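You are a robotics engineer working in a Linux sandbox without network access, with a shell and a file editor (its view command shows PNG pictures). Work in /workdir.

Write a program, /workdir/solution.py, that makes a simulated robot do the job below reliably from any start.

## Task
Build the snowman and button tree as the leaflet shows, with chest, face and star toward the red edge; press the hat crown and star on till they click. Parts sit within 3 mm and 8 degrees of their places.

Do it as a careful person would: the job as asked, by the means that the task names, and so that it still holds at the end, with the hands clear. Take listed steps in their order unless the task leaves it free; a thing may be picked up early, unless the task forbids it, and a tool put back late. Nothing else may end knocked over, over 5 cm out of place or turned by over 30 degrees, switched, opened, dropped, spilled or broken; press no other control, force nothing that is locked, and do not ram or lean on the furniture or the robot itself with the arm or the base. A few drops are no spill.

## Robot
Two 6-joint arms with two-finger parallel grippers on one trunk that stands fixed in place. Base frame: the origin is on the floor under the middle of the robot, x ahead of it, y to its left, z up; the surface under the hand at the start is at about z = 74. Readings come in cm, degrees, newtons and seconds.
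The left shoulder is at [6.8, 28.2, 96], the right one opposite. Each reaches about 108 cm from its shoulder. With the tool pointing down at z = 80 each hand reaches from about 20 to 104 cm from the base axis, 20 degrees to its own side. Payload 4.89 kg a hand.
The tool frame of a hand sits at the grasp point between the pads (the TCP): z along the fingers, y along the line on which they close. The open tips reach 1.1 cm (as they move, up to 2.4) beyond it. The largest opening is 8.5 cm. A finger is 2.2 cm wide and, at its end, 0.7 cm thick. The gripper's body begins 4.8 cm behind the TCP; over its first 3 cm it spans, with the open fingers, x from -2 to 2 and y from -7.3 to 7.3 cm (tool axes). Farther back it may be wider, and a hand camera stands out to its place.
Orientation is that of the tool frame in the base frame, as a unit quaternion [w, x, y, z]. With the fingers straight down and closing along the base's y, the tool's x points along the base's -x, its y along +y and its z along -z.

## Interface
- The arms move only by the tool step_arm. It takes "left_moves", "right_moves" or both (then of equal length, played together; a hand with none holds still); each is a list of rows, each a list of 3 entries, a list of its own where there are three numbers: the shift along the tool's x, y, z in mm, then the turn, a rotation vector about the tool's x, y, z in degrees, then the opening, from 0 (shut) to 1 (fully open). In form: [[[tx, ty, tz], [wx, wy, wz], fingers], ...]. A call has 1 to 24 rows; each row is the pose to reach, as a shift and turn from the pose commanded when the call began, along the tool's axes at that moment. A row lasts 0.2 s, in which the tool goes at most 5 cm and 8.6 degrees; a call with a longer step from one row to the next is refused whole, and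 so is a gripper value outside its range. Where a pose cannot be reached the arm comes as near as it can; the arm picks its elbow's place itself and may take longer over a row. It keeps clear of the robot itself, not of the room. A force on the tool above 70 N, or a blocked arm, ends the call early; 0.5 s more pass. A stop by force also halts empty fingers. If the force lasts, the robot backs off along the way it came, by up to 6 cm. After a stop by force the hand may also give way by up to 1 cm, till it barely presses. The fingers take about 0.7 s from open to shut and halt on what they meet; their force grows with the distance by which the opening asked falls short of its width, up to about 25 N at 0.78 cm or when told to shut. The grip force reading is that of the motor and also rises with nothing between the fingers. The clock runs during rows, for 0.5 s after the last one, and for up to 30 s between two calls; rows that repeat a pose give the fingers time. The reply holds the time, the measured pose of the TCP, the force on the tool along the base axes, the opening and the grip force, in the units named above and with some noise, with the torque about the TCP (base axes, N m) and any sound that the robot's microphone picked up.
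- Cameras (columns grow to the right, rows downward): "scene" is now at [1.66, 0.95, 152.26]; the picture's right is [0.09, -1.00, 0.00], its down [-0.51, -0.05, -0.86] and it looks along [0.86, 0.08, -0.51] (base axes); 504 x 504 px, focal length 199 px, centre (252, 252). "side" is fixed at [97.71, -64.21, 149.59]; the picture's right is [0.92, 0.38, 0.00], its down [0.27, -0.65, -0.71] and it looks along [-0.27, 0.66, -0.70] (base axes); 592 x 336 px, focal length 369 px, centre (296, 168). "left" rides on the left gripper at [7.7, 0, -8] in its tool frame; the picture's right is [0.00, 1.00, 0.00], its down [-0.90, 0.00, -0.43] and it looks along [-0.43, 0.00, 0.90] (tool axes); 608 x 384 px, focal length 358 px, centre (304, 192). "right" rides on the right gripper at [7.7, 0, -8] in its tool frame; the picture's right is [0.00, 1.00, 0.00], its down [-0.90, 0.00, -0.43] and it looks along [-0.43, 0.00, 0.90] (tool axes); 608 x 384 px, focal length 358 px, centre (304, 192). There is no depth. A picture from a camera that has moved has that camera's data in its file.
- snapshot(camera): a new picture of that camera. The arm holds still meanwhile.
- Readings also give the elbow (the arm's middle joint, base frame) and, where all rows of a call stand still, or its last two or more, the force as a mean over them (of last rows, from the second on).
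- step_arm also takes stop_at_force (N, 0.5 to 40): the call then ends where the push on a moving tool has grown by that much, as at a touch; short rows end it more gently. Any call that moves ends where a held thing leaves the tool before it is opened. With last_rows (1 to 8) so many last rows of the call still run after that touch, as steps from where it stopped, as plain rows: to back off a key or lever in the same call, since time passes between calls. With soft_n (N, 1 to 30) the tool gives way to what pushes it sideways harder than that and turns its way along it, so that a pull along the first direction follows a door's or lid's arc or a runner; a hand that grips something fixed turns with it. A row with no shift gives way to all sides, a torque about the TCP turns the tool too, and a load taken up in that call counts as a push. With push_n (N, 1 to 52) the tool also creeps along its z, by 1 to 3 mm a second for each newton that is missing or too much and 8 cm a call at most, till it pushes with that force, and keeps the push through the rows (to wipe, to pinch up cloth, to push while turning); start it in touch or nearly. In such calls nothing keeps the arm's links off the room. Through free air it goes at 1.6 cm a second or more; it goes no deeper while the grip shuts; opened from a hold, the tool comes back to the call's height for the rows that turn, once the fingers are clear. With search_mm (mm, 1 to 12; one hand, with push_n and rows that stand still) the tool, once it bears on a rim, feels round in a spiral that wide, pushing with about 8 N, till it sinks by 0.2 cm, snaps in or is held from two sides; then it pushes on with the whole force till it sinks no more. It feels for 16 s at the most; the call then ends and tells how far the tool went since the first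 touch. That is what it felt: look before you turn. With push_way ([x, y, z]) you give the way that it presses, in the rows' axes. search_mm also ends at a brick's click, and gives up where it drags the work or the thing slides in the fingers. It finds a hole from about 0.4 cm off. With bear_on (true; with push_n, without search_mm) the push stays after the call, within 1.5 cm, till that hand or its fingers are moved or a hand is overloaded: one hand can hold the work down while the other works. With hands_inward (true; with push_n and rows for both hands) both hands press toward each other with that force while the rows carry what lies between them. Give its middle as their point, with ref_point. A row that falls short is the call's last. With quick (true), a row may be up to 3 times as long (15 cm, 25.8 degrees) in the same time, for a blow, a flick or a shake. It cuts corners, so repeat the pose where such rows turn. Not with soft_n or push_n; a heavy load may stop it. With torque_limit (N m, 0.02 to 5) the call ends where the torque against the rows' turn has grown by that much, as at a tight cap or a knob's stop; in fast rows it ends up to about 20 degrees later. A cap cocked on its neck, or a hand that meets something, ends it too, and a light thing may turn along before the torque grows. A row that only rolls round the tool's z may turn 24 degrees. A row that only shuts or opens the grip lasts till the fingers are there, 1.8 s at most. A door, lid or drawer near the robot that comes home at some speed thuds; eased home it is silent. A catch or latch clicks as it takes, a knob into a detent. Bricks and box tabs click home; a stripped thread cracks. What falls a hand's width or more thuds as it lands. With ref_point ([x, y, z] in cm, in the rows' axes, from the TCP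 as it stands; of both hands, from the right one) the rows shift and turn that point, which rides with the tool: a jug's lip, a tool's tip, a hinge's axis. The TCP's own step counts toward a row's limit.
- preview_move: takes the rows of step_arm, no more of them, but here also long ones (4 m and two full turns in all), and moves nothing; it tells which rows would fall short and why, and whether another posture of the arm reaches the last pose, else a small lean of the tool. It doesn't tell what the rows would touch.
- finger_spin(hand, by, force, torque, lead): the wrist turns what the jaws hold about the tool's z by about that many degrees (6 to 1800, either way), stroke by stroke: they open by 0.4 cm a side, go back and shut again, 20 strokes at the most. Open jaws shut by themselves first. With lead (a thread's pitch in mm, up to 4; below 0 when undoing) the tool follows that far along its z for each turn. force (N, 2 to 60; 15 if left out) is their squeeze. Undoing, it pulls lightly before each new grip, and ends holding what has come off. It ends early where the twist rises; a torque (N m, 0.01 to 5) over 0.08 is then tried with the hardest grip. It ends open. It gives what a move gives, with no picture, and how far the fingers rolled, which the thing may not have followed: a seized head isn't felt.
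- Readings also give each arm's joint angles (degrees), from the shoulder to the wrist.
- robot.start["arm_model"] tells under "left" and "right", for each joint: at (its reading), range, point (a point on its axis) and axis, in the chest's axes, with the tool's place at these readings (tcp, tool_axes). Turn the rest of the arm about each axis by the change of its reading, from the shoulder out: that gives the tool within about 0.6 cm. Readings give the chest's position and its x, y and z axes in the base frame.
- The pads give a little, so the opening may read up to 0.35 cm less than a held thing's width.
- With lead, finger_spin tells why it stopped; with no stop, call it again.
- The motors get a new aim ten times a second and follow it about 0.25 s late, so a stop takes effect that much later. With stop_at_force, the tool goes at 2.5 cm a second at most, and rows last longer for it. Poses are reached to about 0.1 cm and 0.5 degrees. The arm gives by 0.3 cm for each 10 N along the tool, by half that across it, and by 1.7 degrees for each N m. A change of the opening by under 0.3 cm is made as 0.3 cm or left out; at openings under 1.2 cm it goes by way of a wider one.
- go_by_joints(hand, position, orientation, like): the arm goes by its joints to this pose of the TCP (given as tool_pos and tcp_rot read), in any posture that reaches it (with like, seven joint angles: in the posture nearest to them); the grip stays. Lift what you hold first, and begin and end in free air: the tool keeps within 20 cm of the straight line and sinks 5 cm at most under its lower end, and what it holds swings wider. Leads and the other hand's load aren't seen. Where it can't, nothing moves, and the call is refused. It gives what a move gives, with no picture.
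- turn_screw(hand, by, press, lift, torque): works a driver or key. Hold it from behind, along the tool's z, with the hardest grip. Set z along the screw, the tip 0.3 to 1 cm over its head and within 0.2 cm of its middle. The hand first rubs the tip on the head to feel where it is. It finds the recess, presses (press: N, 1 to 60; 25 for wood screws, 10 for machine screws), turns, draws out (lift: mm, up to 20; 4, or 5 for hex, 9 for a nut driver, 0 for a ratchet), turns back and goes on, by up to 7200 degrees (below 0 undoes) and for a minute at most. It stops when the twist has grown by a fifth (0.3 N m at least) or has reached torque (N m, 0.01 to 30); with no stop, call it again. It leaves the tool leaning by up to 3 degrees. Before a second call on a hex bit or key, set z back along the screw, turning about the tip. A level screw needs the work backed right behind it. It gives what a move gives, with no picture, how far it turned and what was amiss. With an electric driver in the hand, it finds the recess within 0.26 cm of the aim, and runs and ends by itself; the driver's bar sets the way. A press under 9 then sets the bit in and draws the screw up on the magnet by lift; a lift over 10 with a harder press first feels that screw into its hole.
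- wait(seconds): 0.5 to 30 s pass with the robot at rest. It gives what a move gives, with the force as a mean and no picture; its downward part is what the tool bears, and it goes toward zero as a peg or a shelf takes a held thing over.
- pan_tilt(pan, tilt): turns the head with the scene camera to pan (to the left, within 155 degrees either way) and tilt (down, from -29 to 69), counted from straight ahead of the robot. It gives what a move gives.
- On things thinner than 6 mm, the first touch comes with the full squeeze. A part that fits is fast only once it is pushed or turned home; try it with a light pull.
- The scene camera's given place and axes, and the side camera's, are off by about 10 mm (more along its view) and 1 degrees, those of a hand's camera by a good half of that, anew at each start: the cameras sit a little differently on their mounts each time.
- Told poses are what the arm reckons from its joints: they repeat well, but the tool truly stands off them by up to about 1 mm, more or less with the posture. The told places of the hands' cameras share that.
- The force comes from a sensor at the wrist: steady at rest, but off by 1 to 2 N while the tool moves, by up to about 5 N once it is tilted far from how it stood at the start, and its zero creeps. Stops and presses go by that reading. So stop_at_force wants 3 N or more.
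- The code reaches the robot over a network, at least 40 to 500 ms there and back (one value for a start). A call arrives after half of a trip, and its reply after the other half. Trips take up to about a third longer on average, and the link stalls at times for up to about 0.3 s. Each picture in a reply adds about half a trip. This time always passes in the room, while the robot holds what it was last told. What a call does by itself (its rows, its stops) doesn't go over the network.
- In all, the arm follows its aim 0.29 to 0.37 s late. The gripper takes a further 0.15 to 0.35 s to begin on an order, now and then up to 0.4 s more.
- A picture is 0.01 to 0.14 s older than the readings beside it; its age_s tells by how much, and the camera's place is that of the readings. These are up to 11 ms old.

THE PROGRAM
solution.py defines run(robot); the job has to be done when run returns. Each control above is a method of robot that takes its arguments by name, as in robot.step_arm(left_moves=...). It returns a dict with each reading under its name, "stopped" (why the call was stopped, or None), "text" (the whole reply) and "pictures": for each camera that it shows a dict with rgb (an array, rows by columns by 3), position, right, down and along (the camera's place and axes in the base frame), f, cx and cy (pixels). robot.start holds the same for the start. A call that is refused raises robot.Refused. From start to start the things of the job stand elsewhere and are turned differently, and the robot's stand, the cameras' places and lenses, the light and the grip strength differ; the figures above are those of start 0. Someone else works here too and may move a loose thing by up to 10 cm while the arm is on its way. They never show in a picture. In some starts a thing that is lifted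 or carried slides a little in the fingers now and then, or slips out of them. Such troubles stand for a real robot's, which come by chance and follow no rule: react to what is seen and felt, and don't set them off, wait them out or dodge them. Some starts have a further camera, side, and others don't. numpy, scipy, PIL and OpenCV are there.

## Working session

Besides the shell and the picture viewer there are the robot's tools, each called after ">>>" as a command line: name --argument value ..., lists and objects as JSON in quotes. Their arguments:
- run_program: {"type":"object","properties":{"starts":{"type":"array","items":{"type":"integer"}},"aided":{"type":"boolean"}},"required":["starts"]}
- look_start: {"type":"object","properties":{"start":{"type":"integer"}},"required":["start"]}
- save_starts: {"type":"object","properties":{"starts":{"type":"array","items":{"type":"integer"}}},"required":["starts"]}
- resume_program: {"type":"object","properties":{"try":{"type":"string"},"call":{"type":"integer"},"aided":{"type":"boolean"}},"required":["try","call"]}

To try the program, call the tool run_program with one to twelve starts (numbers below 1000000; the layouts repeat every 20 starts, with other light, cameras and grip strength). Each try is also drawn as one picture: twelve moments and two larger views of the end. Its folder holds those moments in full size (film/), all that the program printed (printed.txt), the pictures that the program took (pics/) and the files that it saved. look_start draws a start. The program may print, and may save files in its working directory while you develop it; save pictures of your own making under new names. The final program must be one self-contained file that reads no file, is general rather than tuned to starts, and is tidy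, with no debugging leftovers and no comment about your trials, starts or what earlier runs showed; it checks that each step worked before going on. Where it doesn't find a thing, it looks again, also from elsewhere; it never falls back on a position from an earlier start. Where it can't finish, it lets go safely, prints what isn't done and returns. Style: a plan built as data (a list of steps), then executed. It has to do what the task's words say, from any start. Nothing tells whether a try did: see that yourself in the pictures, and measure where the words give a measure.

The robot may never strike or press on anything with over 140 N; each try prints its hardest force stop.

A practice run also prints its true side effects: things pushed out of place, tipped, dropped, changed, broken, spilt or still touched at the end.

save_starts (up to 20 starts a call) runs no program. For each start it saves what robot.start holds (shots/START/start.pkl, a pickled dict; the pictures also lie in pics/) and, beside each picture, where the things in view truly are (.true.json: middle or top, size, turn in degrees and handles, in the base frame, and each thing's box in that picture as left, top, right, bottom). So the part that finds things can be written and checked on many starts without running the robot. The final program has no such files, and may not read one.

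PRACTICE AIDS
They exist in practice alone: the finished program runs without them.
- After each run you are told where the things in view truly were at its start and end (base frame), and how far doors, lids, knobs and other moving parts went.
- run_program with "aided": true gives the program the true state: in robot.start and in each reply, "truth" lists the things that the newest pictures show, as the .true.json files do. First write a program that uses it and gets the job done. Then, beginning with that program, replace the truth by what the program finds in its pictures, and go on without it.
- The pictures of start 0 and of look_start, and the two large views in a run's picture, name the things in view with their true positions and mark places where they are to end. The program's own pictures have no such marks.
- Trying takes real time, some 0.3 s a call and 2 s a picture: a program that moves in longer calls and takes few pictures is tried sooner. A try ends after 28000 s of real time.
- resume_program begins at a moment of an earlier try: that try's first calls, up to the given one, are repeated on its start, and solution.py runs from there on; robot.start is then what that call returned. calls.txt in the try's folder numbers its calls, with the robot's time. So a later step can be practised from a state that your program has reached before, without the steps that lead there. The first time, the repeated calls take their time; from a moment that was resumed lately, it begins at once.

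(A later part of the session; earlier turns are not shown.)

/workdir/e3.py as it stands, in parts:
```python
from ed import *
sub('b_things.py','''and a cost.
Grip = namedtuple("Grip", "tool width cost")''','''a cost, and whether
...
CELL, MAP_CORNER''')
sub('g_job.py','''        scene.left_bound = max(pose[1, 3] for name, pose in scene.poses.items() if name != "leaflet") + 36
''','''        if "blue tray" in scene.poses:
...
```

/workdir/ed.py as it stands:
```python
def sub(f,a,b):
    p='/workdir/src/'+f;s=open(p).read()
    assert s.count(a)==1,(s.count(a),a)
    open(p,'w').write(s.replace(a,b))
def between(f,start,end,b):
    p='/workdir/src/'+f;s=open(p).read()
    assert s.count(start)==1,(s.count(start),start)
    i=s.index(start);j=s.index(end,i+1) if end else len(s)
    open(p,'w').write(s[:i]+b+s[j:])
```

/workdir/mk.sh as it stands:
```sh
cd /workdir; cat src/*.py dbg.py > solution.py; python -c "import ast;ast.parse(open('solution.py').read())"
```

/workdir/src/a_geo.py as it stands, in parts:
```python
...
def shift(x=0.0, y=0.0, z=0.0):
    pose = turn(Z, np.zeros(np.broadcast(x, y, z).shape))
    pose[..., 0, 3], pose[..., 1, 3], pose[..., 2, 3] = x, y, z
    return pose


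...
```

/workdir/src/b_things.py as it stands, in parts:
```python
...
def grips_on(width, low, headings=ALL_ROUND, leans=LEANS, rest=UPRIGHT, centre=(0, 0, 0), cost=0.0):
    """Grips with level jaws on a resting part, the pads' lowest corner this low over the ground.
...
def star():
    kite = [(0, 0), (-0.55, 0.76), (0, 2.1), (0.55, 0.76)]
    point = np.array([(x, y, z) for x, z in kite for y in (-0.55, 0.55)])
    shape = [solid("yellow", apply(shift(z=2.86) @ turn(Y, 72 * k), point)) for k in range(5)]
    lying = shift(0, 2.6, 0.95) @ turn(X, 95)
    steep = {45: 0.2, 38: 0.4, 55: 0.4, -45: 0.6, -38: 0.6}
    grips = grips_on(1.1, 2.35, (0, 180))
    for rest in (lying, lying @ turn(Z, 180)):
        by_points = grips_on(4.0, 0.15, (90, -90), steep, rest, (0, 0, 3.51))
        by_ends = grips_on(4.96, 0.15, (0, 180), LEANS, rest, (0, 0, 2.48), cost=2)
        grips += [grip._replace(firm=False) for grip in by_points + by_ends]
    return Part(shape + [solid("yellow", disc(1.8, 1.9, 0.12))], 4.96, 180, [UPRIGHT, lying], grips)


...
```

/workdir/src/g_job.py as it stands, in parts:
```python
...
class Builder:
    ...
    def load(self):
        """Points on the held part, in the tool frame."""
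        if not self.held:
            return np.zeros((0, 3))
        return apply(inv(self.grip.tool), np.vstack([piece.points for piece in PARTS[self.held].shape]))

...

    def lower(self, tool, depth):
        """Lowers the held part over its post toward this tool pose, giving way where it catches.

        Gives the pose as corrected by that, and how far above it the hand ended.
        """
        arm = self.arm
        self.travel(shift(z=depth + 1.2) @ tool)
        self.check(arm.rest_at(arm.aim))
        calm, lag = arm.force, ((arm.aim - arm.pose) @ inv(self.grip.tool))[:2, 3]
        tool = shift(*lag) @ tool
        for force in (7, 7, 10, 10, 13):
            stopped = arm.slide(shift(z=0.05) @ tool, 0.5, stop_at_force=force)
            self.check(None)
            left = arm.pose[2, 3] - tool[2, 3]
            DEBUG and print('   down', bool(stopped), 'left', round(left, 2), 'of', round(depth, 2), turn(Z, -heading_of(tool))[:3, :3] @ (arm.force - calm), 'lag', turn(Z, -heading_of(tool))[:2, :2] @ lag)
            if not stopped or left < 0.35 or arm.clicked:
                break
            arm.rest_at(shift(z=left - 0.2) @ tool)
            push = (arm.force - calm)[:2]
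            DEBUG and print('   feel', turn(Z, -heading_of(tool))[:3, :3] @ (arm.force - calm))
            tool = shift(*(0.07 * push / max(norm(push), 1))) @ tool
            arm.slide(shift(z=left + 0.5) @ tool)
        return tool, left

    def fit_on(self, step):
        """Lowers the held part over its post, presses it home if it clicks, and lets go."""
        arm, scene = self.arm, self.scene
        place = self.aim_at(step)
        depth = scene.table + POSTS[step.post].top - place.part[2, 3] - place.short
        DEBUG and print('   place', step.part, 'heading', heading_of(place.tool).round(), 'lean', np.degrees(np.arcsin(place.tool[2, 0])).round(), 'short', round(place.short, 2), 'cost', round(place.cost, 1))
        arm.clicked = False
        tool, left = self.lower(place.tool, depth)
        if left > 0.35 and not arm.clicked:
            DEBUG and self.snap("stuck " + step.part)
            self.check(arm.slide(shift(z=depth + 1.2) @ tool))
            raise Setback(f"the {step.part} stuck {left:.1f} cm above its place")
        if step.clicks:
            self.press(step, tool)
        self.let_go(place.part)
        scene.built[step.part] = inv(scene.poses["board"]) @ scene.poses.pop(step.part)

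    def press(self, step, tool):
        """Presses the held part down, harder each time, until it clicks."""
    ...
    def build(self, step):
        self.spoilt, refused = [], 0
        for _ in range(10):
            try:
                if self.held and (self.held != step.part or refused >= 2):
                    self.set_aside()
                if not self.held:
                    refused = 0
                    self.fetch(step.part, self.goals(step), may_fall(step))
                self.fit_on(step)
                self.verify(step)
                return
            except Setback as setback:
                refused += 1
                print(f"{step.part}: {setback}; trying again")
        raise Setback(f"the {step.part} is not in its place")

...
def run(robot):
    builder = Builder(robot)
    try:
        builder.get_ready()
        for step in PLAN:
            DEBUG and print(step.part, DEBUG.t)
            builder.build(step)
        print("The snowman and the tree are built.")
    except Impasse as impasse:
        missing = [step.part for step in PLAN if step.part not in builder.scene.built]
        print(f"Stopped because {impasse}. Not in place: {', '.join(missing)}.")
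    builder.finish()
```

```bash
cd /workdir && cat > e1.py <<'E'
from ed import *
sub('b_things.py','for y in (-0.55, 0.55)])','for y in (-0.6, 0.6)])')
sub('b_things.py','grips = grips_on(1.1, 2.35, (0, 180))','grips = grips_on(1.2, 2.35, (0, 180))')
sub('g_job.py','def lower(self, tool, depth):','def lower(self, tool, depth, near):')
sub('g_job.py','if not stopped or left < 0.35 or arm.clicked:','if not stopped or left < near or arm.clicked:')
sub('g_job.py','''        tool, left = self.lower(place.tool, depth)
        if left > 0.35 and not arm.clicked:''','''        near = 0.55 if step.clicks else 0.35
        tool, left = self.lower(place.tool, depth, near)
        if left > near and not arm.clicked:''')
sub('g_job.py','''            self.press(step, tool)
''','''            self.press(step, shift(z=max(left - 0.2, 0)) @ tool)
''')
sub('g_job.py','''            except Setback as setback:
                print("While clearing up:", setback)''','''            except Impasse as impasse:
                print("While clearing up:", impasse)''')
E
python e1.py && sh mk.sh && python - <<'E'
import json,glob
d=json.load(open(glob.glob('/workdir/shots/0/pics/*scene.true.json')[0]))
for t in (d if isinstance(d,list) else d.get('things',d)): print(str(t)[:170])
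E
```

```text
{'name': 'snow board', 'centre': [82.3, -0.4, 82.6], 'size': [20.0, 11.0, 17.2], 'yaw': -176.0, 'tilt': 0, 'foot_top_z': [74.0, 91.2], 'box': [260, 269, 282, 314]}
{'name': 'large snowball', 'centre': [74.5, 29.8, 76.7], 'size': [5.4, 5.4, 4.4], 'yaw': -90.0, 'tilt': 0, 'foot_top_z': [74.5, 78.9], 'box': [208, 299, 218, 309]}
{'name': 'snowman chest', 'centre': [83.7, 29.8, 76.3], 'size': [8.6, 4.5, 3.7], 'yaw': -90.0, 'tilt': 0, 'foot_top_z': [74.5, 78.2], 'box': [209, 288, 224, 296]}
{'name': 'scarf ring', 'centre': [65.3, 38.3, 75.0], 'size': [4.0, 4.0, 1.0], 'yaw': -90.0, 'tilt': 0, 'foot_top_z': [74.5, 75.5], 'box': [187, 315, 196, 322]}
{'name': 'snowman head', 'centre': [64.6, 21.3, 76.0], 'size': [3.6, 4.9, 3.0], 'yaw': -90.0, 'tilt': 0, 'foot_top_z': [74.5, 77.5], 'box': [221, 316, 229, 325]}
{'name': 'hat brim', 'centre': [74.5, 21.3, 74.9], 'size': [4.2, 4.2, 0.9], 'yaw': -90.0, 'tilt': 0, 'foot_top_z': [74.5, 75.4], 'box': [225, 304, 233, 311]}
{'name': 'hat band', 'centre': [85.3, 37.7, 74.9], 'size': [2.7, 2.7, 0.9], 'yaw': -47.0, 'tilt': 0, 'foot_top_z': [74.5, 75.4]}
{'name': 'tree trunk', 'centre': [74.5, -15.7, 75.6], 'size': [2.2, 2.2, 2.2], 'yaw': -90.0, 'tilt': 0, 'foot_top_z': [74.5, 76.7]}
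{'name': 'widest green tree button', 'centre': [74.5, -24.2, 75.0], 'size': [5.4, 5.4, 1.1], 'yaw': -90.0, 'tilt': 0, 'foot_top_z': [74.5, 75.6], 'box': [312, 308, 323, 3
{'name': 'widest teal tree button', 'centre': [65.3, -15.7, 75.0], 'size': [5.0, 5.0, 1.1], 'yaw': -90.0, 'tilt': 0, 'foot_top_z': [74.5, 75.6], 'box': [297, 322, 308, 33
{'name': 'large green tree button', 'centre': [84.2, -28.1, 75.0], 'size': [4.5, 4.5, 1.1], 'yaw': -119.0, 'tilt': 0, 'foot_top_z': [74.5, 75.6], 'box': [317, 296, 326, 3
{'name': 'large teal tree button', 'centre': [65.3, -32.7, 75.0], 'size': [4.0, 4.0, 1.1], 'yaw': -90.0, 'tilt': 0, 'foot_top_z': [74.5, 75.6], 'box': [335, 325, 345, 333
{'name': 'medium green tree button', 'centre': [90.9, -18.1, 74.5], 'size': [3.6, 3.6, 1.1], 'yaw': -116.0, 'tilt': 0, 'foot_top_z': [74.0, 75.1]}
{'name': 'medium teal tree button', 'centre': [74.5, -32.7, 75.0], 'size': [3.2, 3.2, 1.1], 'yaw': -90.0, 'tilt': 0, 'foot_top_z': [74.5, 75.6], 'box': [331, 311, 338, 31
{'name': 'small green tree button', 'centre': [65.3, -24.2, 75.0], 'size': [2.7, 2.7, 1.1], 'yaw': -90.0, 'tilt': 0, 'foot_top_z': [74.5, 75.6]}
{'name': 'small teal tree button', 'centre': [85.9, 18.5, 75.0], 'size': [2.2, 2.2, 1.1], 'yaw': 20.0, 'tilt': 0, 'foot_top_z': [74.5, 75.6]}
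```

>>> run_program --starts '[302,303,304,305,307,310,313,315,316,318,319,301]'

```text
start 302: the program ran to its end; ended at 729 s after 354 calls; force stops 0; side effects: none; picture: runs/015_start302/film.png
truly, at the start (base frame, cm): snow board middle [75.8, -3.5, 82.6], turned -97.0 degrees; large snowball middle [69.9, 23.7, 76.7], turned -91.0 degrees; snowman chest middle [79.1, 23.5, 76.3], turned -91.0 degrees; scarf ring middle [60.9, 32.3, 75.0], turned -91.0 degrees; snowman head middle [60.0, 15.3, 76.0], turned -91.0 degrees; hat brim middle [69.8, 15.2, 74.9], turned -91.0 degrees; hat band middle [79.3, 32.0, 74.9], turned -91.0 degrees; tree trunk middle [68.8, -21.7, 75.6], turned -88.0 degrees; widest green tree button middle [69.0, -30.2, 75.0], turned -88.0 degrees; widest teal tree button middle [59.6, -22.0, 75.0], turned -88.0 degrees; large green tree button middle [86.6, -39.5, 74.5], turned -97.0 degrees; large teal tree button middle [60.1, -39.0, 75.0], turned -88.0 degrees; medium green tree button middle [89.7, -14.3, 74.5], turned -40.0 degrees; medium teal tree button middle [69.3, -38.7, 75.0], turned -88.0 degrees; small green tree button middle [59.9, -30.5, 75.0], turned -88.0 degrees; small teal tree button middle [82.7, 15.8, 75.0], turned 121.0 degrees
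truly, at the end (base frame, cm): snow board middle [76.0, -3.6, 82.6], turned -97.0 degrees; large snowball middle [77.8, 1.9, 78.2], turned -106.0 degrees; snowman chest middle [77.9, 1.8, 82.2], turned -97.0 degrees; scarf ring middle [77.9, 1.9, 84.6], turned -148.0 degrees; snowman head middle [77.2, 1.9, 86.6], turned -96.0 degrees; hat brim middle [77.9, 1.8, 88.5], turned -118.0 degrees; hat band middle [77.9, 1.9, 89.4], turned -119.0 degrees; tree trunk middle [76.6, -9.3, 77.1], turned -96.0 degrees; widest green tree button middle [76.5, -9.2, 78.7], turned -75.0 degrees; widest teal tree button middle [76.5, -9.3, 79.8], turned -95.0 degrees; large green tree button middle [76.6, -9.2, 80.9], turned -63.0 degrees; large teal tree button middle [76.6, -9.3, 82.0], turned -75.0 degrees; medium green tree button middle [76.6, -9.3, 83.1], turned -8.0 degrees; medium teal tree button middle [76.6, -9.2, 84.2], turned -65.0 degrees; small green tree button middle [76.6, -9.3, 85.3], turned -95.0 degrees; small teal tree button middle [76.6, -9.3, 86.4], turned 121.0 degrees
medium green button: the medium green button is no longer under the fingers; trying again (t 515.1 call 252)
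The snowman and the tree are built. (t 724.4 call 353)

start 303: the program ran to its end; ended at 749 s after 388 calls; force stops 0; side effects: none; picture: runs/015_start303/film.png
truly, at the start (base frame, cm): snow board middle [73.9, 2.5, 82.6], turned 133.0 degrees; large snowball middle [74.2, 31.0, 76.7], turned -90.0 degrees; snowman chest middle [83.4, 31.0, 76.3], turned -90.0 degrees; scarf ring middle [65.0, 39.5, 75.0], turned -90.0 degrees; snowman head middle [64.3, 22.5, 76.0], turned -90.0 degrees; hat brim middle [74.1, 22.5, 74.9], turned -90.0 degrees; hat band middle [83.4, 39.5, 74.9], turned -90.0 degrees; tree trunk middle [73.2, -18.8, 75.6], turned -98.0 degrees; widest green tree button middle [72.0, -27.2, 75.0], turned -98.0 degrees; widest teal tree button middle [64.0, -17.6, 75.0], turned -98.0 degrees; large green tree button middle [102.7, -22.3, 74.5], turned -46.0 degrees; large teal tree button middle [61.8, -34.4, 75.0], turned -98.0 degrees; medium green tree button middle [94.7, -9.1, 74.5], turned 176.0 degrees; medium teal tree button middle [70.9, -35.7, 75.0], turned -98.0 degrees; small green tree button middle [62.9, -26.0, 75.0], turned -98.0 degrees; small teal tree button middle [88.8, 14.8, 74.5], turned 113.0 degrees
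truly, at the end (base frame, cm): snow board middle [74.0, 2.9, 82.6], turned 132.0 degrees; large snowball middle [76.9, -2.0, 78.2], turned -85.0 degrees; snowman chest middle [76.9, -2.0, 82.2], turned 133.0 degrees; scarf ring middle [76.9, -2.0, 84.6], turned -168.0 degrees; snowman head middle [77.5, -1.6, 86.6], turned 132.0 degrees; hat brim middle [77.0, -2.0, 88.5], turned -128.0 degrees; hat band middle [77.0, -2.0, 89.4], turned -148.0 degrees; tree trunk middle [69.4, 6.3, 77.1], turned -65.0 degrees; widest green tree button middle [69.4, 6.2, 78.7], turned -66.0 degrees; widest teal tree button middle [69.4, 6.2, 79.8], turned -76.0 degrees; large green tree button middle [69.3, 6.2, 80.9], turned 26.0 degrees; large teal tree button middle [69.5, 6.2, 82.0], turned -94.0 degrees; medium green tree button middle [69.4, 6.3, 83.1], turned -141.0 degrees; medium teal tree button middle [69.4, 6.2, 84.2], turned -67.0 degrees; small green tree button middle [69.4, 6.2, 85.3], turned -84.0 degrees; small teal tree button middle [69.3, 6.3, 86.4], turned 76.0 degrees
head: the head is no longer under the fingers; trying again (t 250.6 call 130)
The snowman and the tree are built. (t 744.4 call 387)

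start 304: the program ran to its end; ended at 760 s after 346 calls; force stops 0; side effects: none; picture: runs/015_start304/film.png
truly, at the start (base frame, cm): snow board middle [59.4, -4.8, 82.6], turned -169.0 degrees; large snowball middle [54.8, 23.4, 76.7], turned -86.0 degrees; snowman chest middle [63.9, 24.1, 76.3], turned -86.0 degrees; scarf ring middle [45.0, 31.3, 75.0], turned -86.0 degrees; snowman head middle [45.5, 14.2, 76.0], turned -86.0 degrees; hat brim middle [55.4, 15.0, 74.9], turned -86.0 degrees; hat band middle [63.1, 31.3, 74.9], turned 24.0 degrees; tree trunk middle [53.9, -21.8, 75.6], turned -98.0 degrees; widest green tree button middle [52.6, -30.2, 75.0], turned -98.0 degrees; widest teal tree button middle [44.8, -20.5, 75.0], turned -98.0 degrees; large green tree button middle [63.5, -31.8, 75.0], turned -11.0 degrees; large teal tree button middle [42.3, -37.3, 75.0], turned -98.0 degrees; medium green tree button middle [82.4, -20.6, 74.5], turned 69.0 degrees; medium teal tree button middle [51.4, -38.6, 75.0], turned -98.0 degrees; small green tree button middle [43.5, -28.9, 75.0], turned -98.0 degrees; small teal tree button middle [65.7, 14.2, 75.0], turned -49.0 degrees
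truly, at the end (base frame, cm): snow board middle [60.0, -5.1, 82.6], turned -166.0 degrees; large snowball middle [65.7, -4.9, 78.2], turned -90.0 degrees; snowman chest middle [65.7, -5.0, 82.2], turned -166.0 degrees; scarf ring middle [65.7, -4.9, 84.6], turned -134.0 degrees; snowman head middle [65.5, -4.2, 86.6], turned -167.0 degrees; hat brim middle [65.7, -4.9, 88.5], turned -113.0 degrees; hat band middle [65.7, -4.9, 89.4], turned -17.0 degrees; tree trunk middle [54.9, -7.6, 77.1], turned -66.0 degrees; widest green tree button middle [54.9, -7.6, 78.7], turned -93.0 degrees; widest teal tree button middle [54.9, -7.6, 79.8], turned -89.0 degrees; large green tree button middle [54.9, -7.6, 80.9], turned 24.0 degrees; large teal tree button middle [54.9, -7.6, 82.0], turned -54.0 degrees; medium green tree button middle [54.9, -7.6, 83.1], turned 64.0 degrees; medium teal tree button middle [54.9, -7.7, 84.2], turned -75.0 degrees; small green tree button middle [54.9, -7.6, 85.3], turned -65.0 degrees; small teal tree button middle [54.9, -7.6, 86.4], turned -97.0 degrees
The snowman and the tree are built. (t 756.7 call 345)

start 305: the program ran to its end; ended at 788 s after 347 calls; force stops 0; side effects: none; picture: runs/015_start305/film.png
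truly, at the start (base frame, cm): snow board middle [62.4, 3.4, 82.6], turned -51.0 degrees; large snowball middle [64.3, 32.0, 76.7], turned -93.0 degrees; snowman chest middle [74.4, 31.1, 76.3], turned -56.0 degrees; scarf ring middle [55.5, 40.9, 75.0], turned -93.0 degrees; snowman head middle [54.0, 24.0, 76.0], turned -93.0 degrees; hat brim middle [63.9, 23.5, 74.9], turned -93.0 degrees; hat band middle [73.9, 40.0, 74.9], turned -93.0 degrees; tree trunk middle [64.5, -15.7, 75.6], turned -90.0 degrees; widest green tree button middle [64.5, -24.2, 75.0], turned -90.0 degrees; widest teal tree button middle [55.3, -15.7, 75.0], turned -90.0 degrees; large green tree button middle [74.6, -23.1, 75.0], turned 173.0 degrees; large teal tree button middle [55.3, -32.7, 75.0], turned -90.0 degrees; medium green tree button middle [85.3, -22.1, 74.5], turned 144.0 degrees; medium teal tree button middle [64.5, -32.7, 75.0], turned -90.0 degrees; small green tree button middle [55.3, -24.2, 75.0], turned -90.0 degrees; small teal tree button middle [73.1, 23.1, 75.0], turned -93.0 degrees
truly, at the end (base frame, cm): snow board middle [62.4, 3.5, 82.6], turned -51.0 degrees; large snowball middle [59.8, 8.6, 78.2], turned -85.0 degrees; snowman chest middle [59.8, 8.6, 82.2], turned -51.0 degrees; scarf ring middle [59.8, 8.6, 84.6], turned -103.0 degrees; snowman head middle [59.2, 8.2, 86.6], turned -52.0 degrees; hat brim middle [59.7, 8.6, 88.5], turned -103.0 degrees; hat band middle [59.8, 8.7, 89.4], turned -113.0 degrees; tree trunk middle [66.8, 0.0, 77.1], turned -82.0 degrees; widest green tree button middle [66.8, -0.1, 78.7], turned -71.0 degrees; widest teal tree button middle [66.8, -0.1, 79.8], turned -91.0 degrees; large green tree button middle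 [66.8, 0.0, 80.9], turned -178.0 degrees; large teal tree button middle [66.8, 0.0, 82.0], turned -91.0 degrees; medium green tree button middle [66.8, 0.0, 83.1], turned 173.0 degrees; medium teal tree button middle [66.8, 0.0, 84.2], turned -71.0 degrees; small green tree button middle [66.8, -0.1, 85.3], turned -100.0 degrees; small teal tree button middle [66.8, 0.0, 86.4], turned -114.0 degrees
star: the star cannot be placed in this grip; trying again (t 730.1 call 323)
star: the star cannot be placed in this grip; trying again (t 730.1 call 323)
The snowman and the tree are built. (t 781.8 call 346)

start 307: the program ran to its end; ended at 764 s after 370 calls; force stops 0; side effects: none; picture: runs/015_start307/film.png
truly, at the start (base frame, cm): snow board middle [66.6, 2.1, 82.6], turned -91.0 degrees; large snowball middle [59.4, 30.3, 76.7], turned -96.0 degrees; snowman chest middle [68.5, 29.3, 76.3], turned -96.0 degrees; scarf ring middle [51.1, 39.8, 75.0], turned -96.0 degrees; snowman head middle [48.7, 22.9, 76.0], turned -96.0 degrees; hat brim middle [58.5, 21.9, 74.9], turned -96.0 degrees; hat band middle [71.2, 37.0, 74.9], turned 172.0 degrees; tree trunk middle [59.5, -15.7, 75.6], turned -90.0 degrees; widest green tree button middle [59.5, -24.2, 75.0], turned -90.0 degrees; widest teal tree button middle [50.3, -15.7, 75.0], turned -90.0 degrees; large green tree button middle [84.8, -13.7, 74.5], turned -34.0 degrees; large teal tree button middle [50.3, -32.7, 75.0], turned -90.0 degrees; medium green tree button middle [68.1, -26.7, 75.0], turned 92.0 degrees; medium teal tree button middle [59.5, -32.7, 75.0], turned -90.0 degrees; small green tree button middle [50.3, -24.2, 75.0], turned -90.0 degrees; small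 teal tree button middle [68.3, 19.1, 75.0], turned 25.0 degrees
truly, at the end (base frame, cm): snow board middle [66.6, 2.1, 82.6], turned -91.0 degrees; large snowball middle [67.9, 7.7, 78.2], turned -116.0 degrees; snowman chest middle [68.0, 7.7, 82.2], turned -90.0 degrees; scarf ring middle [68.0, 7.7, 84.6], turned -147.0 degrees; snowman head middle [67.2, 7.7, 86.6], turned -90.0 degrees; hat brim middle [67.9, 7.6, 88.5], turned -87.0 degrees; hat band middle [67.9, 7.7, 89.4], turned 131.0 degrees; tree trunk middle [67.8, -3.5, 77.1], turned -70.0 degrees; widest green tree button middle [67.7, -3.6, 78.7], turned -81.0 degrees; widest teal tree button middle [67.8, -3.5, 79.8], turned -101.0 degrees; large green tree button middle [67.7, -3.5, 80.9], turned 5.0 degrees; large teal tree button middle [67.8, -3.5, 82.0], turned -91.0 degrees; medium green tree button middle [67.8, -3.5, 83.1], turned 101.0 degrees; medium teal tree button middle [67.7, -3.5, 84.2], turned -81.0 degrees; small green tree button middle [67.7, -3.5, 85.3], turned -100.0 degrees; small teal tree button middle [67.7, -3.6, 86.4], turned 13.0 degrees
The snowman and the tree are built. (t 759.1 call 369)

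start 310: the program ran to its end; ended at 746 s after 410 calls; force stops 0; side effects: none; picture: runs/015_start310/film.png
truly, at the start (base frame, cm): snow board middle [78.7, 2.2, 82.6], turned 0.0 degrees; large snowball middle [72.6, 31.0, 76.7], turned -98.0 degrees; snowman chest middle [84.1, 31.2, 76.3], turned -141.0 degrees; scarf ring middle [64.8, 40.7, 75.0], turned -98.0 degrees; snowman head middle [61.6, 24.0, 76.0], turned -98.0 degrees; hat brim middle [71.4, 22.6, 74.9], turned -98.0 degrees; hat band middle [83.6, 39.1, 74.9], turned -83.0 degrees; tree trunk middle [71.4, -14.1, 75.6], turned -78.0 degrees; widest green tree button middle [73.2, -22.4, 75.0], turned -78.0 degrees; widest teal tree button middle [62.4, -16.0, 75.0], turned -78.0 degrees; large green tree button middle [83.4, -18.4, 75.0], turned 16.0 degrees; large teal tree button middle [66.0, -32.6, 75.0], turned -78.0 degrees; medium green tree button middle [83.5, -26.4, 75.0], turned -85.0 degrees; medium teal tree button middle [74.9, -30.7, 75.0], turned -78.0 degrees; small green tree button middle [64.2, -24.3, 75.0], turned -78.0 degrees; small teal tree button middle [83.8, 19.1, 75.0], turned -98.0 degrees
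truly, at the end (base frame, cm): snow board middle [79.5, 2.0, 82.6], turned 2.0 degrees; large snowball middle [73.8, 3.0, 78.2], turned -123.0 degrees; snowman chest middle [73.8, 2.9, 82.2], turned 2.0 degrees; scarf ring middle [73.9, 3.0, 84.6], turned -167.0 degrees; snowman head middle [73.9, 2.4, 86.6], turned 2.0 degrees; hat brim middle [73.9, 3.0, 88.5], turned -107.0 degrees; hat band middle [73.8, 3.1, 89.4], turned -134.0 degrees; tree trunk middle [85.0, 3.3, 77.1], turned -97.0 degrees; widest green tree button middle [85.1, 3.4, 78.7], turned -36.0 degrees; widest teal tree button middle [85.1, 3.4, 79.8], turned 5.0 degrees; large green tree button middle [85.1, 3.4, 80.9], turned 8.0 degrees; large teal tree button middle [85.0, 3.3, 82.0], turned -16.0 degrees; medium green tree button middle [85.1, 3.4, 83.1], turned -58.0 degrees; medium teal tree button middle [85.1, 3.4, 84.2], turned -26.0 degrees; small green tree button middle [85.1, 3.4, 85.3], turned -17.0 degrees; small teal tree button middle [85.1, 3.4, 86.4], turned -106.0 degrees
star: no grip reaches the star; trying again (t 726.4 call 391)
star: no grip reaches the star; trying again (t 727.9 call 393)
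star: no grip reaches the star; trying again (t 729.7 call 395)
star: no grip reaches the star; trying again (t 731.2 call 397)
star: no grip reaches the star; trying again (t 732.7 call 399)
star: no grip reaches the star; trying again (t 734.2 call 401)
star: no grip reaches the star; trying again (t 735.8 call 403)
star: no grip reaches the star; trying again (t 737.4 call 405)
star: no grip reaches the star; trying again (t 738.9 call 407)
star: no grip reaches the star; trying again (t 740.6 call 409)
Stopped because the star is not in its place. Not in place: star. (t 740.6 call 409)

start 313: the program ran to its end; ended at 905 s after 466 calls; force stops 0; side effects: none; picture: runs/015_start313/film.png
truly, at the start (base frame, cm): snow board middle [68.4, 7.0, 82.6], turned 25.0 degrees; large snowball middle [69.5, 34.8, 76.7], turned -90.0 degrees; snowman chest middle [78.7, 34.7, 76.3], turned -90.0 degrees; scarf ring middle [60.4, 43.3, 75.0], turned -90.0 degrees; snowman head middle [59.6, 26.3, 76.0], turned -90.0 degrees; hat brim middle [69.5, 26.3, 74.9], turned -90.0 degrees; hat band middle [78.8, 43.2, 74.9], turned -90.0 degrees; tree trunk middle [67.7, -13.8, 75.6], turned -91.0 degrees; widest green tree button middle [67.5, -22.3, 75.0], turned -91.0 degrees; widest teal tree button middle [58.5, -13.6, 75.0], turned -91.0 degrees; large green tree button middle [86.3, -16.1, 74.5], turned -8.0 degrees; large teal tree button middle [58.2, -30.6, 75.0], turned -91.0 degrees; medium green tree button middle [86.2, -8.4, 74.5], turned -122.0 degrees; medium teal tree button middle [67.4, -30.8, 75.0], turned -91.0 degrees; small green tree button middle [58.3, -22.1, 75.0], turned -91.0 degrees; small teal tree button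 middle [78.0, 27.6, 75.0], turned -148.0 degrees
truly, at the end (base frame, cm): snow board middle [63.5, 8.5, 82.6], turned 23.0 degrees; large snowball middle [57.9, 7.4, 78.2], turned -74.0 degrees; snowman chest middle [57.9, 7.4, 82.2], turned 22.0 degrees; scarf ring middle [57.9, 7.4, 84.6], turned -112.0 degrees; snowman head middle [58.1, 6.8, 86.6], turned 23.0 degrees; hat brim middle [57.9, 7.4, 88.5], turned -107.0 degrees; hat band middle [57.9, 7.4, 89.4], turned -147.0 degrees; tree trunk middle [68.1, 11.9, 77.1], turned -77.0 degrees; widest green tree button middle [68.1, 11.9, 78.7], turned -78.0 degrees; widest teal tree button middle [68.1, 11.9, 79.8], turned -99.0 degrees; large green tree button middle [68.1, 11.9, 80.9], turned 28.0 degrees; large teal tree button middle [68.1, 11.8, 82.0], turned -78.0 degrees; medium green tree button middle [68.1, 11.9, 83.1], turned -89.0 degrees; medium teal tree button middle [68.1, 11.9, 84.2], turned -99.0 degrees; small green tree button middle [68.1, 11.9, 85.3], turned -107.0 degrees; small teal tree button middle [68.1, 11.8, 86.4], turned -173.0 degrees
star: the star slipped out of the fingers; trying again (t 746.5 call 389)
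The snowman and the tree are built. (t 901.3 call 465)

start 315: the program ran to its end; ended at 766 s after 410 calls; force stops 0; side effects: none; picture: runs/015_start315/film.png
truly, at the start (base frame, cm): snow board middle [76.9, -1.5, 82.6], turned -74.0 degrees; large snowball middle [74.5, 26.4, 76.7], turned -93.0 degrees; snowman chest middle [83.7, 25.9, 76.3], turned -93.0 degrees; scarf ring middle [65.8, 35.4, 75.0], turned -93.0 degrees; snowman head middle [64.2, 18.5, 76.0], turned -93.0 degrees; hat brim middle [74.1, 17.9, 74.9], turned -93.0 degrees; hat band middle [84.2, 34.4, 74.9], turned -93.0 degrees; tree trunk middle [74.5, -20.7, 75.6], turned -90.0 degrees; widest green tree button middle [74.5, -29.2, 75.0], turned -90.0 degrees; widest teal tree button middle [65.3, -20.7, 75.0], turned -90.0 degrees; large green tree button middle [91.6, -32.8, 74.5], turned 169.0 degrees; large teal tree button middle [65.3, -37.7, 75.0], turned -90.0 degrees; medium green tree button middle [93.7, -15.4, 74.5], turned -81.0 degrees; medium teal tree button middle [74.5, -37.7, 75.0], turned -90.0 degrees; small green tree button middle [65.3, -29.2, 75.0], turned -90.0 degrees; small teal tree button middle [86.5, 17.4, 75.0], turned 105.0 degrees
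truly, at the end (base frame, cm): snow board middle [77.0, -1.6, 82.6], turned -74.0 degrees; large snowball middle [76.7, 4.0, 78.2], turned -104.0 degrees; snowman chest middle [76.7, 4.1, 82.2], turned -74.0 degrees; scarf ring middle [76.7, 4.1, 84.6], turned -148.0 degrees; snowman head middle [76.1, 3.9, 86.6], turned -74.0 degrees; hat brim middle [76.7, 4.1, 88.5], turned -108.0 degrees; hat band middle [76.7, 4.1, 89.4], turned -126.0 degrees; tree trunk middle [79.8, -6.6, 77.1], turned -96.0 degrees; widest green tree button middle [79.7, -6.6, 78.7], turned -84.0 degrees; widest teal tree button middle [79.7, -6.6, 79.8], turned -116.0 degrees; large green tree button middle [79.7, -6.7, 80.9], turned -165.0 degrees; large teal tree button middle [79.7, -6.6, 82.0], turned -75.0 degrees; medium green tree button middle [79.8, -6.7, 83.1], turned -54.0 degrees; medium teal tree button middle [79.7, -6.7, 84.2], turned -84.0 degrees; small green tree button middle [79.7, -6.7, 85.3], turned -102.0 degrees; small teal tree button middle [79.7, -6.7, 86.4], turned 81.0 degrees
large green button: the large green button could not be taken; trying again (t 488.3 call 260)
The snowman and the tree are built. (t 761.8 call 409)

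start 316: the program ran to its end; ended at 742 s after 395 calls; force stops 0; side effects: none; picture: runs/015_start316/film.png
truly, at the start (base frame, cm): snow board middle [55.1, 8.5, 82.6], turned 27.0 degrees; large snowball middle [54.1, 35.2, 76.7], turned -91.0 degrees; snowman chest middle [63.3, 35.0, 76.3], turned -91.0 degrees; scarf ring middle [45.1, 43.9, 75.0], turned -91.0 degrees; snowman head middle [44.0, 26.9, 76.0], turned -91.0 degrees; hat brim middle [53.9, 26.7, 74.9], turned -91.0 degrees; hat band middle [63.5, 43.5, 74.9], turned -91.0 degrees; tree trunk middle [50.6, -12.9, 75.6], turned -87.0 degrees; widest green tree button middle [51.1, -21.4, 75.0], turned -87.0 degrees; widest teal tree button middle [41.4, -13.5, 75.0], turned -87.0 degrees; large green tree button middle [75.3, -20.5, 74.5], turned -89.0 degrees; large teal tree button middle [42.5, -30.5, 75.0], turned -87.0 degrees; medium green tree button middle [75.5, -6.3, 74.5], turned -29.0 degrees; medium teal tree button middle [51.6, -29.9, 75.0], turned -87.0 degrees; small green tree button middle [41.9, -22.0, 75.0], turned -87.0 degrees; small teal tree button middle [63.1, 26.5, 75.0], turned -91.0 degrees
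truly, at the end (base frame, cm): snow board middle [55.5, 8.6, 82.6], turned 25.0 degrees; large snowball middle [49.9, 7.3, 78.2], turned -108.0 degrees; snowman chest middle [50.0, 7.3, 82.2], turned 23.0 degrees; scarf ring middle [50.0, 7.2, 84.6], turned -112.0 degrees; snowman head middle [50.2, 6.7, 86.6], turned 25.0 degrees; hat brim middle [50.0, 7.2, 88.5], turned -125.0 degrees; hat band middle [49.9, 7.2, 89.4], turned -160.0 degrees; tree trunk middle [60.0, 12.0, 77.1], turned -70.0 degrees; widest green tree button middle [60.0, 12.0, 78.7], turned -78.0 degrees; widest teal tree button middle [60.1, 12.0, 79.8], turned -101.0 degrees; large green tree button middle [60.1, 12.0, 80.9], turned -74.0 degrees; large teal tree button middle [60.0, 12.0, 82.0], turned -91.0 degrees; medium green tree button middle [60.1, 12.0, 83.1], turned -14.0 degrees; medium teal tree button middle [60.0, 12.0, 84.2], turned -21.0 degrees; small green tree button middle [60.0, 12.0, 85.3], turned -23.0 degrees; tiny present middle [56.7, 6.1, 77.2], turned -155.0 degrees
hat brim: the hat brim is no longer under the fingers; trying again (t 273.7 call 142)
Stopped because the star is nowhere to be seen. Not in place: star. (t 736.6 call 394)

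start 318: the program ran to its end; ended at 775 s after 378 calls; force stops 0; side effects: none; picture: runs/015_start318/film.png
truly, at the start (base frame, cm): snow board middle [64.8, -0.8, 82.6], turned -141.0 degrees; large snowball middle [64.6, 26.1, 76.7], turned -95.0 degrees; snowman chest middle [73.8, 25.4, 76.3], turned -95.0 degrees; scarf ring middle [56.1, 35.3, 75.0], turned -95.0 degrees; snowman head middle [54.1, 18.5, 76.0], turned -95.0 degrees; hat brim middle [63.9, 17.7, 74.9], turned -95.0 degrees; hat band middle [74.5, 33.8, 74.9], turned -95.0 degrees; tree trunk middle [63.7, -21.4, 75.6], turned -91.0 degrees; widest green tree button middle [63.6, -29.9, 75.0], turned -91.0 degrees; widest teal tree button middle [54.5, -21.3, 75.0], turned -91.0 degrees; large green tree button middle [82.4, -15.0, 74.5], turned -148.0 degrees; large teal tree button middle [54.3, -38.3, 75.0], turned -91.0 degrees; medium green tree button middle [75.9, -32.4, 75.0], turned -149.0 degrees; medium teal tree button middle [63.5, -38.4, 75.0], turned -91.0 degrees; small green tree button middle [54.4, -29.8, 75.0], turned -91.0 degrees; small teal tree button middle [73.1, 16.9, 75.0], turned -95.0 degrees
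truly, at the end (base frame, cm): snow board middle [64.8, -0.7, 82.6], turned -142.0 degrees; large snowball middle [70.1, 1.7, 78.2], turned -116.0 degrees; snowman chest middle [70.0, 1.8, 82.2], turned -142.0 degrees; scarf ring middle [70.0, 1.8, 84.6], turned -137.0 degrees; snowman head middle [69.7, 2.4, 86.6], turned -142.0 degrees; hat brim middle [70.1, 1.8, 88.5], turned -117.0 degrees; hat band middle [70.0, 1.8, 89.4], turned -136.0 degrees; tree trunk middle [61.2, -5.1, 77.1], turned -64.0 degrees; widest green tree button middle [61.2, -5.2, 78.7], turned -63.0 degrees; widest teal tree button middle [61.2, -5.2, 79.8], turned -76.0 degrees; large green tree button middle [61.2, -5.1, 80.9], turned -110.0 degrees; large teal tree button middle [61.2, -5.2, 82.0], turned -72.0 degrees; medium green tree button middle [61.1, -5.2, 83.1], turned -131.0 degrees; medium teal tree button middle [61.2, -5.1, 84.2], turned -70.0 degrees; small green tree button middle [61.2, -5.2, 85.3], turned -82.0 degrees; small teal tree button middle [61.2, -5.2, 86.4], turned -67.0 degrees
medium teal button: the medium teal button is no longer under the fingers; trying again (t 545.0 call 273)
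star: the fingers shut to 2.5 cm instead of on the star; trying again (t 673.8 call 335)
The snowman and the tree are built. (t 771.2 call 377)

start 319: the program ran to its end; ended at 843 s after 378 calls; force stops 0; side effects: none; picture: runs/015_start319/film.png
truly, at the start (base frame, cm): snow board middle [72.6, -1.0, 82.6], turned -9.0 degrees; large snowball middle [69.5, 24.8, 76.7], turned -90.0 degrees; snowman chest middle [78.7, 24.8, 76.3], turned -90.0 degrees; scarf ring middle [60.3, 33.3, 75.0], turned -90.0 degrees; snowman head middle [59.6, 16.3, 76.0], turned -90.0 degrees; hat brim middle [69.5, 16.3, 74.9], turned -90.0 degrees; hat band middle [78.7, 33.3, 74.9], turned -90.0 degrees; tree trunk middle [68.6, -23.9, 75.6], turned -94.0 degrees; widest green tree button middle [67.9, -32.4, 75.0], turned -94.0 degrees; widest teal tree button middle [59.4, -23.2, 75.0], turned -94.0 degrees; large green tree button middle [77.8, -24.6, 75.0], turned -94.0 degrees; large teal tree button middle [58.1, -40.1, 75.0], turned -94.0 degrees; medium green tree button middle [86.4, -31.6, 74.5], turned -37.0 degrees; medium teal tree button middle [67.3, -40.8, 75.0], turned -94.0 degrees; small green tree button middle [58.8, -31.7, 75.0], turned -94.0 degrees; small teal tree button middle [77.8, 15.0, 75.0], turned 87.0 degrees
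truly, at the end (base frame, cm): snow board middle [72.7, -1.0, 82.6], turned -9.0 degrees; large snowball middle [67.4, 1.0, 78.2], turned -122.0 degrees; snowman chest middle [67.3, 1.1, 82.2], turned -9.0 degrees; scarf ring middle [67.4, 1.0, 84.6], turned -159.0 degrees; snowman head middle [67.2, 0.5, 86.6], turned -9.0 degrees; hat brim middle [67.3, 1.1, 88.5], turned -99.0 degrees; hat band middle [67.3, 1.0, 89.4], turned -119.0 degrees; tree trunk middle [78.4, -0.7, 77.1], turned -104.0 degrees; widest green tree button middle [78.3, -0.7, 78.7], turned -93.0 degrees; widest teal tree button middle [78.3, -0.7, 79.8], turned -124.0 degrees; large green tree button middle [78.3, -0.7, 80.9], turned -113.0 degrees; large teal tree button middle [78.3, -0.7, 82.0], turned -113.0 degrees; medium green tree button middle [78.4, -0.6, 83.1], turned -6.0 degrees; medium teal tree button middle [78.3, -0.7, 84.2], turned -94.0 degrees; small green tree button middle [78.4, -0.7, 85.3], turned -113.0 degrees; small teal tree button middle [78.3, -0.7, 86.4], turned 89.0 degrees
The snowman and the tree are built. (t 837.1 call 377)

start 301: the program ran to its end; ended at 729 s after 349 calls; force stops 0; side effects: none; picture: runs/015_start301/film.png
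truly, at the start (base frame, cm): snow board middle [58.7, -1.4, 82.6], turned -84.0 degrees; large snowball middle [54.3, 24.9, 76.7], turned -88.0 degrees; snowman chest middle [63.5, 25.2, 76.3], turned -88.0 degrees; scarf ring middle [44.8, 33.1, 75.0], turned -88.0 degrees; snowman head middle [44.8, 16.1, 76.0], turned -88.0 degrees; hat brim middle [54.6, 16.4, 74.9], turned -88.0 degrees; hat band middle [63.2, 33.7, 74.9], turned -88.0 degrees; tree trunk middle [54.5, -20.7, 75.6], turned -90.0 degrees; widest green tree button middle [54.5, -29.2, 75.0], turned -90.0 degrees; widest teal tree button middle [45.3, -20.7, 75.0], turned -90.0 degrees; large green tree button middle [71.4, -18.2, 74.5], turned 125.0 degrees; large teal tree button middle [45.3, -37.7, 75.0], turned -90.0 degrees; medium green tree button middle [83.7, -24.6, 74.5], turned 6.0 degrees; medium teal tree button middle [54.5, -37.7, 75.0], turned -90.0 degrees; small green tree button middle [45.3, -29.2, 75.0], turned -90.0 degrees; small teal tree button middle [63.8, 16.7, 75.0], turned -88.0 degrees
truly, at the end (base frame, cm): snow board middle [58.7, -1.4, 82.6], turned -84.0 degrees; large snowball middle [59.2, 4.3, 78.2], turned -112.0 degrees; snowman chest middle [59.2, 4.2, 82.2], turned -84.0 degrees; scarf ring middle [59.2, 4.2, 84.6], turned -143.0 degrees; snowman head middle [58.5, 4.2, 86.6], turned -84.0 degrees; hat brim middle [59.2, 4.3, 88.5], turned -93.0 degrees; hat band middle [59.2, 4.3, 89.4], turned -102.0 degrees; tree trunk middle [60.5, -6.8, 77.1], turned -73.0 degrees; widest green tree button middle [60.5, -6.8, 78.7], turned -64.0 degrees; widest teal tree button middle [60.5, -6.8, 79.8], turned -83.0 degrees; large green tree button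 middle [60.5, -6.8, 80.9], turned 151.0 degrees; large teal tree button middle [60.4, -6.9, 82.0], turned -103.0 degrees; medium green tree button middle [60.5, -6.8, 83.1], turned 53.0 degrees; medium teal tree button middle [60.5, -6.8, 84.2], turned -69.0 degrees; small green tree button middle [60.5, -6.8, 85.3], turned -83.0 degrees; small teal tree button middle [60.5, -6.9, 86.4], turned -111.0 degrees
medium teal button: the medium teal button is no longer under the fingers; trying again (t 549.0 call 265)
The snowman and the tree are built. (t 724.6 call 348)
```

```bash
cd /workdir; python st.py 015 | cut -c1-1100
```

```text
start301 che:hand0.85/0.84 x0.09 z0.15 p6.26 che:tip0.7(-0.0,-0.01) hea:side1.9,-0.5 hatcro:press12 widgre:sight0.71 widgre:pre0.62 widtea:hand0.69/1.0 x0.14 z0.27 p-1.34 largre:pre0.61 largre:side2.6,-0.6 medgre:sight0.73 medgre:pre0.67 medtea:pre0.12 medtea:sight0.0 medtea:sight0.0 smatea:side-0.2,-1.7 smatea:ver0.95z0.51 sta:press12 sta:press20
start302 hatban:side1.2,-0.6 hatcro:press12 widgre:pre0.69 widtea:pre0.65 widtea:tip0.56(0.01,-0.01) largre:sight0.63 largre:pre0.48 lartea:side0.5,-1.8 medgre:pre0.12 medgre:sight0.0 medgre:sight0.0 medtea:sight0.73 medtea:tip0.67(-0.03,-0.0) smatea:side1.1,-1.1 sta:press12 sta:press20
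start303 tru:hand0.82/1.0 x0.18 z0.05 p-6.02 che:hand0.91/0.91 x0.05 z0.07 p6.87 che:tip0.0(0.0,0.0) che:side-1.0,0.9 hea:pre0.1 hea:sight0.0 hea:sight0.0 hatcro:tip0.72(0.01,-0.02) hatcro:press12 widtea:hand0.68/0.98 x-0.01 z0.31 p0.94 largre:sight0.69 largre:sight0.62 largre:sight0.69 largre:sight0.66 largre:sight0.67 largre:sight0.71 largre:pre0.65 largre:catch7.3/8.0 lartea:tip0.6(0.0,-0.01) medtea:sight0.64 medtea:tip0.5(-0.0,-0.01) sta:sight0.71 sta:catch0.7/1.4 sta:press12 sta:press20 sta:press28
start304 gif:hand0.69/0.67 x-0.01 z0.2 p-0.46 che:ver0.69z0.08 hatbri:tip0.63(-0.0,-0.01) hatbri:side1.0,-2.2 hatcro:catch0.6/1.3 largre:pre0.68 medgre:catch5.2/5.8 smatea:sight0.69 smatea:side0.8,0.8 sta:sight0.72 sta:hand0.78/1.0 x-0.01 z-0.98 p8.61 sta:catch0.8/1.4 sta:press12 sta:press20
start305 gif:hand0.58/0.68 x0.13 z0.02 p-0.34 gif:hand0.65/0.66 x0.14 z0.02 p-2.46 gif:side2.2,2.0 che:hand0.78/0.76 x0.09 z0.06 p7.12 che:ver0.69z0.13 sca:side-1.2,-0.8 hatcro:tip0.74(-0.01,-0.0) hatcro:side2.6,-0.3 hatcro:press12 widgre:sight0.74 widgre:pre0.59 widgre:hand0.58/1.0 x0.07 z0.31 p-0.25 widgre:side-0.4,-1.2 widtea:hand0.53/0.99 x-0.01 z0.3 p-1.11 largre:sight0.6 largre:pre0.55 largre:side1.6,-1.2 lartea:side2.4,0.1 medgre:sight0.56 medgre:sight0.67 medgre:sight0.64 medgre:pre0.64 sta:sight0.7 sta:press12 sta:press20
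start307 gif:hand0.66/0.65 x0.05 z0.14 p-0.19 gif:hand0.69/0.67 x-0.0 z0.06 p0.36 che:sight0.59 che:sight0.74 che:hand0.84/0.84 x-0.05 z0.13 p5.37 hatbri:side-0.9,1.3 hatcro:side-0.1,-1.9 hatcro:press12 widgre:sight0.59 widgre:pre0.53 largre:sight0.65 largre:pre0.58 smatea:side2.7,-0.0 smatea:ver0.87z0.56 sta:sight0.57 sta:sight0.61 sta:sight0.59 sta:sight0.6 sta:sight0.71 sta:press12 sta:press20
start310 tru:catch11.7/12.4 tru:side1.0,-1.1 gif:pre0.63 gif:hand0.58/0.65 x0.1 z-0.06 p0.06 gif:hand0.62/0.65 x0.12 z0.04 p-1.09 gif:catch1.0/1.3 che:hand0.92/0.85 x-0.01 z-0.43 p4.32 che:tip0.0(0.0,0.0) sca:side1.4,-0.7 hatban:side1.9,-0.8 hatcro:side-0.2,-1.5 hatcro:press12 widgre:pre0.67 widtea:tip0.5(0.02,-0.02) widtea:catch8.6/9.1 largre:ver0.65z0.07 lartea:tip0.62(0.03,-0.01) lartea:catch6.3/6.8 medtea:sight0.7 medtea:pre0.64 medtea:tip0.5(0.01,-0.02) medtea:side2.4,3.1 smagre:hand1.0/0.94 x0.05 z-1.02 p-2.08 smagre:ver0.68z0.11
start313 gif:hand0.65/0.67 x0.0 z-0.34 p2.07 gif:side0.3,-2.3 che:ver0.58z0.35 hea:hand0.75/0.71 x0.07 z-1.71 p2.38 hatcro:press12 widtea:tip0.56(0.02,0.01) largre:sight0.67 lartea:tip0.33(0.02,-0.0) medgre:sight0.63 medgre:tip0.6(0.02,0.02) medgre:ver0.68z-0.02 medtea:sight0.68 smatea:pre0.68 sta:stopped: stopped in row 13 (right hand): the held thing left the tool; sta:sight0.71 sta:sight0.71 sta:pre0.66 sta:press12 sta:press20
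start315 hatcro:catch0.7/1.3 hatcro:press12 widgre:pre0.48 widgre:hand0.63/1.0 x0.02 z0.3 p-0.29 widtea:hand0.52/1.0 x-0.02 z0.3 p-0.46 largre:sight0.55 largre:sight0.65 largre:sight0.56 largre:sight0.67 largre:sight0.56 largre:sight0.67 largre:sight0.58 largre:sight0.65 largre:sight0.56 largre:sight0.62 largre:sight0.58 largre:sight0.62 largre:sight0.56 largre:sight0.63 largre:sight0.57 largre:sight0.71 largre:pre0.69 largre:hand0.6/1.0 x0.14 z0.28 p-1.02 lartea:hand0.67/0.99 x-0.08 z0.28 p-0.94 medgre:sight0.71 medgre:pre0.62 smatea:pre0.69 sta:tip0.56(0.02,0.01) sta:press12 sta:press20 sta:press28
start316 che:tip0.0(0.0,0.0) che:side-1.2,1.0 hatbri:pre0.1 hatbri:sight0.0 hatbri:sight0.0 hatbri:side-1.1,-1.0 hatcro:sight0.62 hatcro:catch0.7/1.3 hatcro:catch0.7/1.3 hatcro:press12 widgre:hand0.68/1.0 x-0.05 z0.22 p-0.52 widtea:tip0.6(-0.0,0.01) largre:sight0.55 largre:sight0.69 largre:sight0.68 largre:pre0.68 lartea:tip0.7(0.01,0.02) medgre:sight0.56 medtea:sight0.69 smagre:catch3.1/3.6 smatea:pre0.65
start318 gif:side1.5,-1.0 sno:hand0.69/0.84 x0.11 z0.17 p-0.85 sno:ver0.69z0.01 che:sight0.55 che:hand0.88/0.9 x-0.04 z0.19 p5.64 hatbri:tip0.45(0.02,-0.02) hatcro:side-1.3,-1.4 hatcro:press12 widgre:sight0.73 widgre:pre0.65 widtea:pre0.55 largre:pre0.62 largre:tip0.7(0.02,0.0) lartea:sight0.69 lartea:pre0.67 medgre:pre0.65 medtea:pre0.15 medtea:sight0.0 medtea:sight0.0 medtea:sight0.67 sta:press12 sta:press20 sta:ver0.87z0.56
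start319 gif:hand0.64/0.65 x0.06 z-0.24 p1.49 gif:hand0.67/0.65 x0.01 z-0.24 p1.22 che:sight0.0 che:sight0.0 hatban:tip0.67(0.02,-0.02) hatban:side-1.8,-0.1 hatcro:catch0.7/1.3 hatcro:press12 widgre:pre0.57 widtea:hand0.56/1.0 x0.09 z0.28 p-1.59 widtea:tip0.7(0.01,0.03) largre:sight0.59 largre:pre0.61 lartea:pre0.69 lartea:tip0.7(0.03,0.04) lartea:side1.6,0.2 medgre:pre0.69 medtea:sight0.62 medtea:tip0.7(0.03,0.04) smatea:sight0.67 smatea:sight0.53 sta:tip0.67(0.03,-0.05) sta:side2.8,0.6 sta:press12 sta:press20 sta:press28
```

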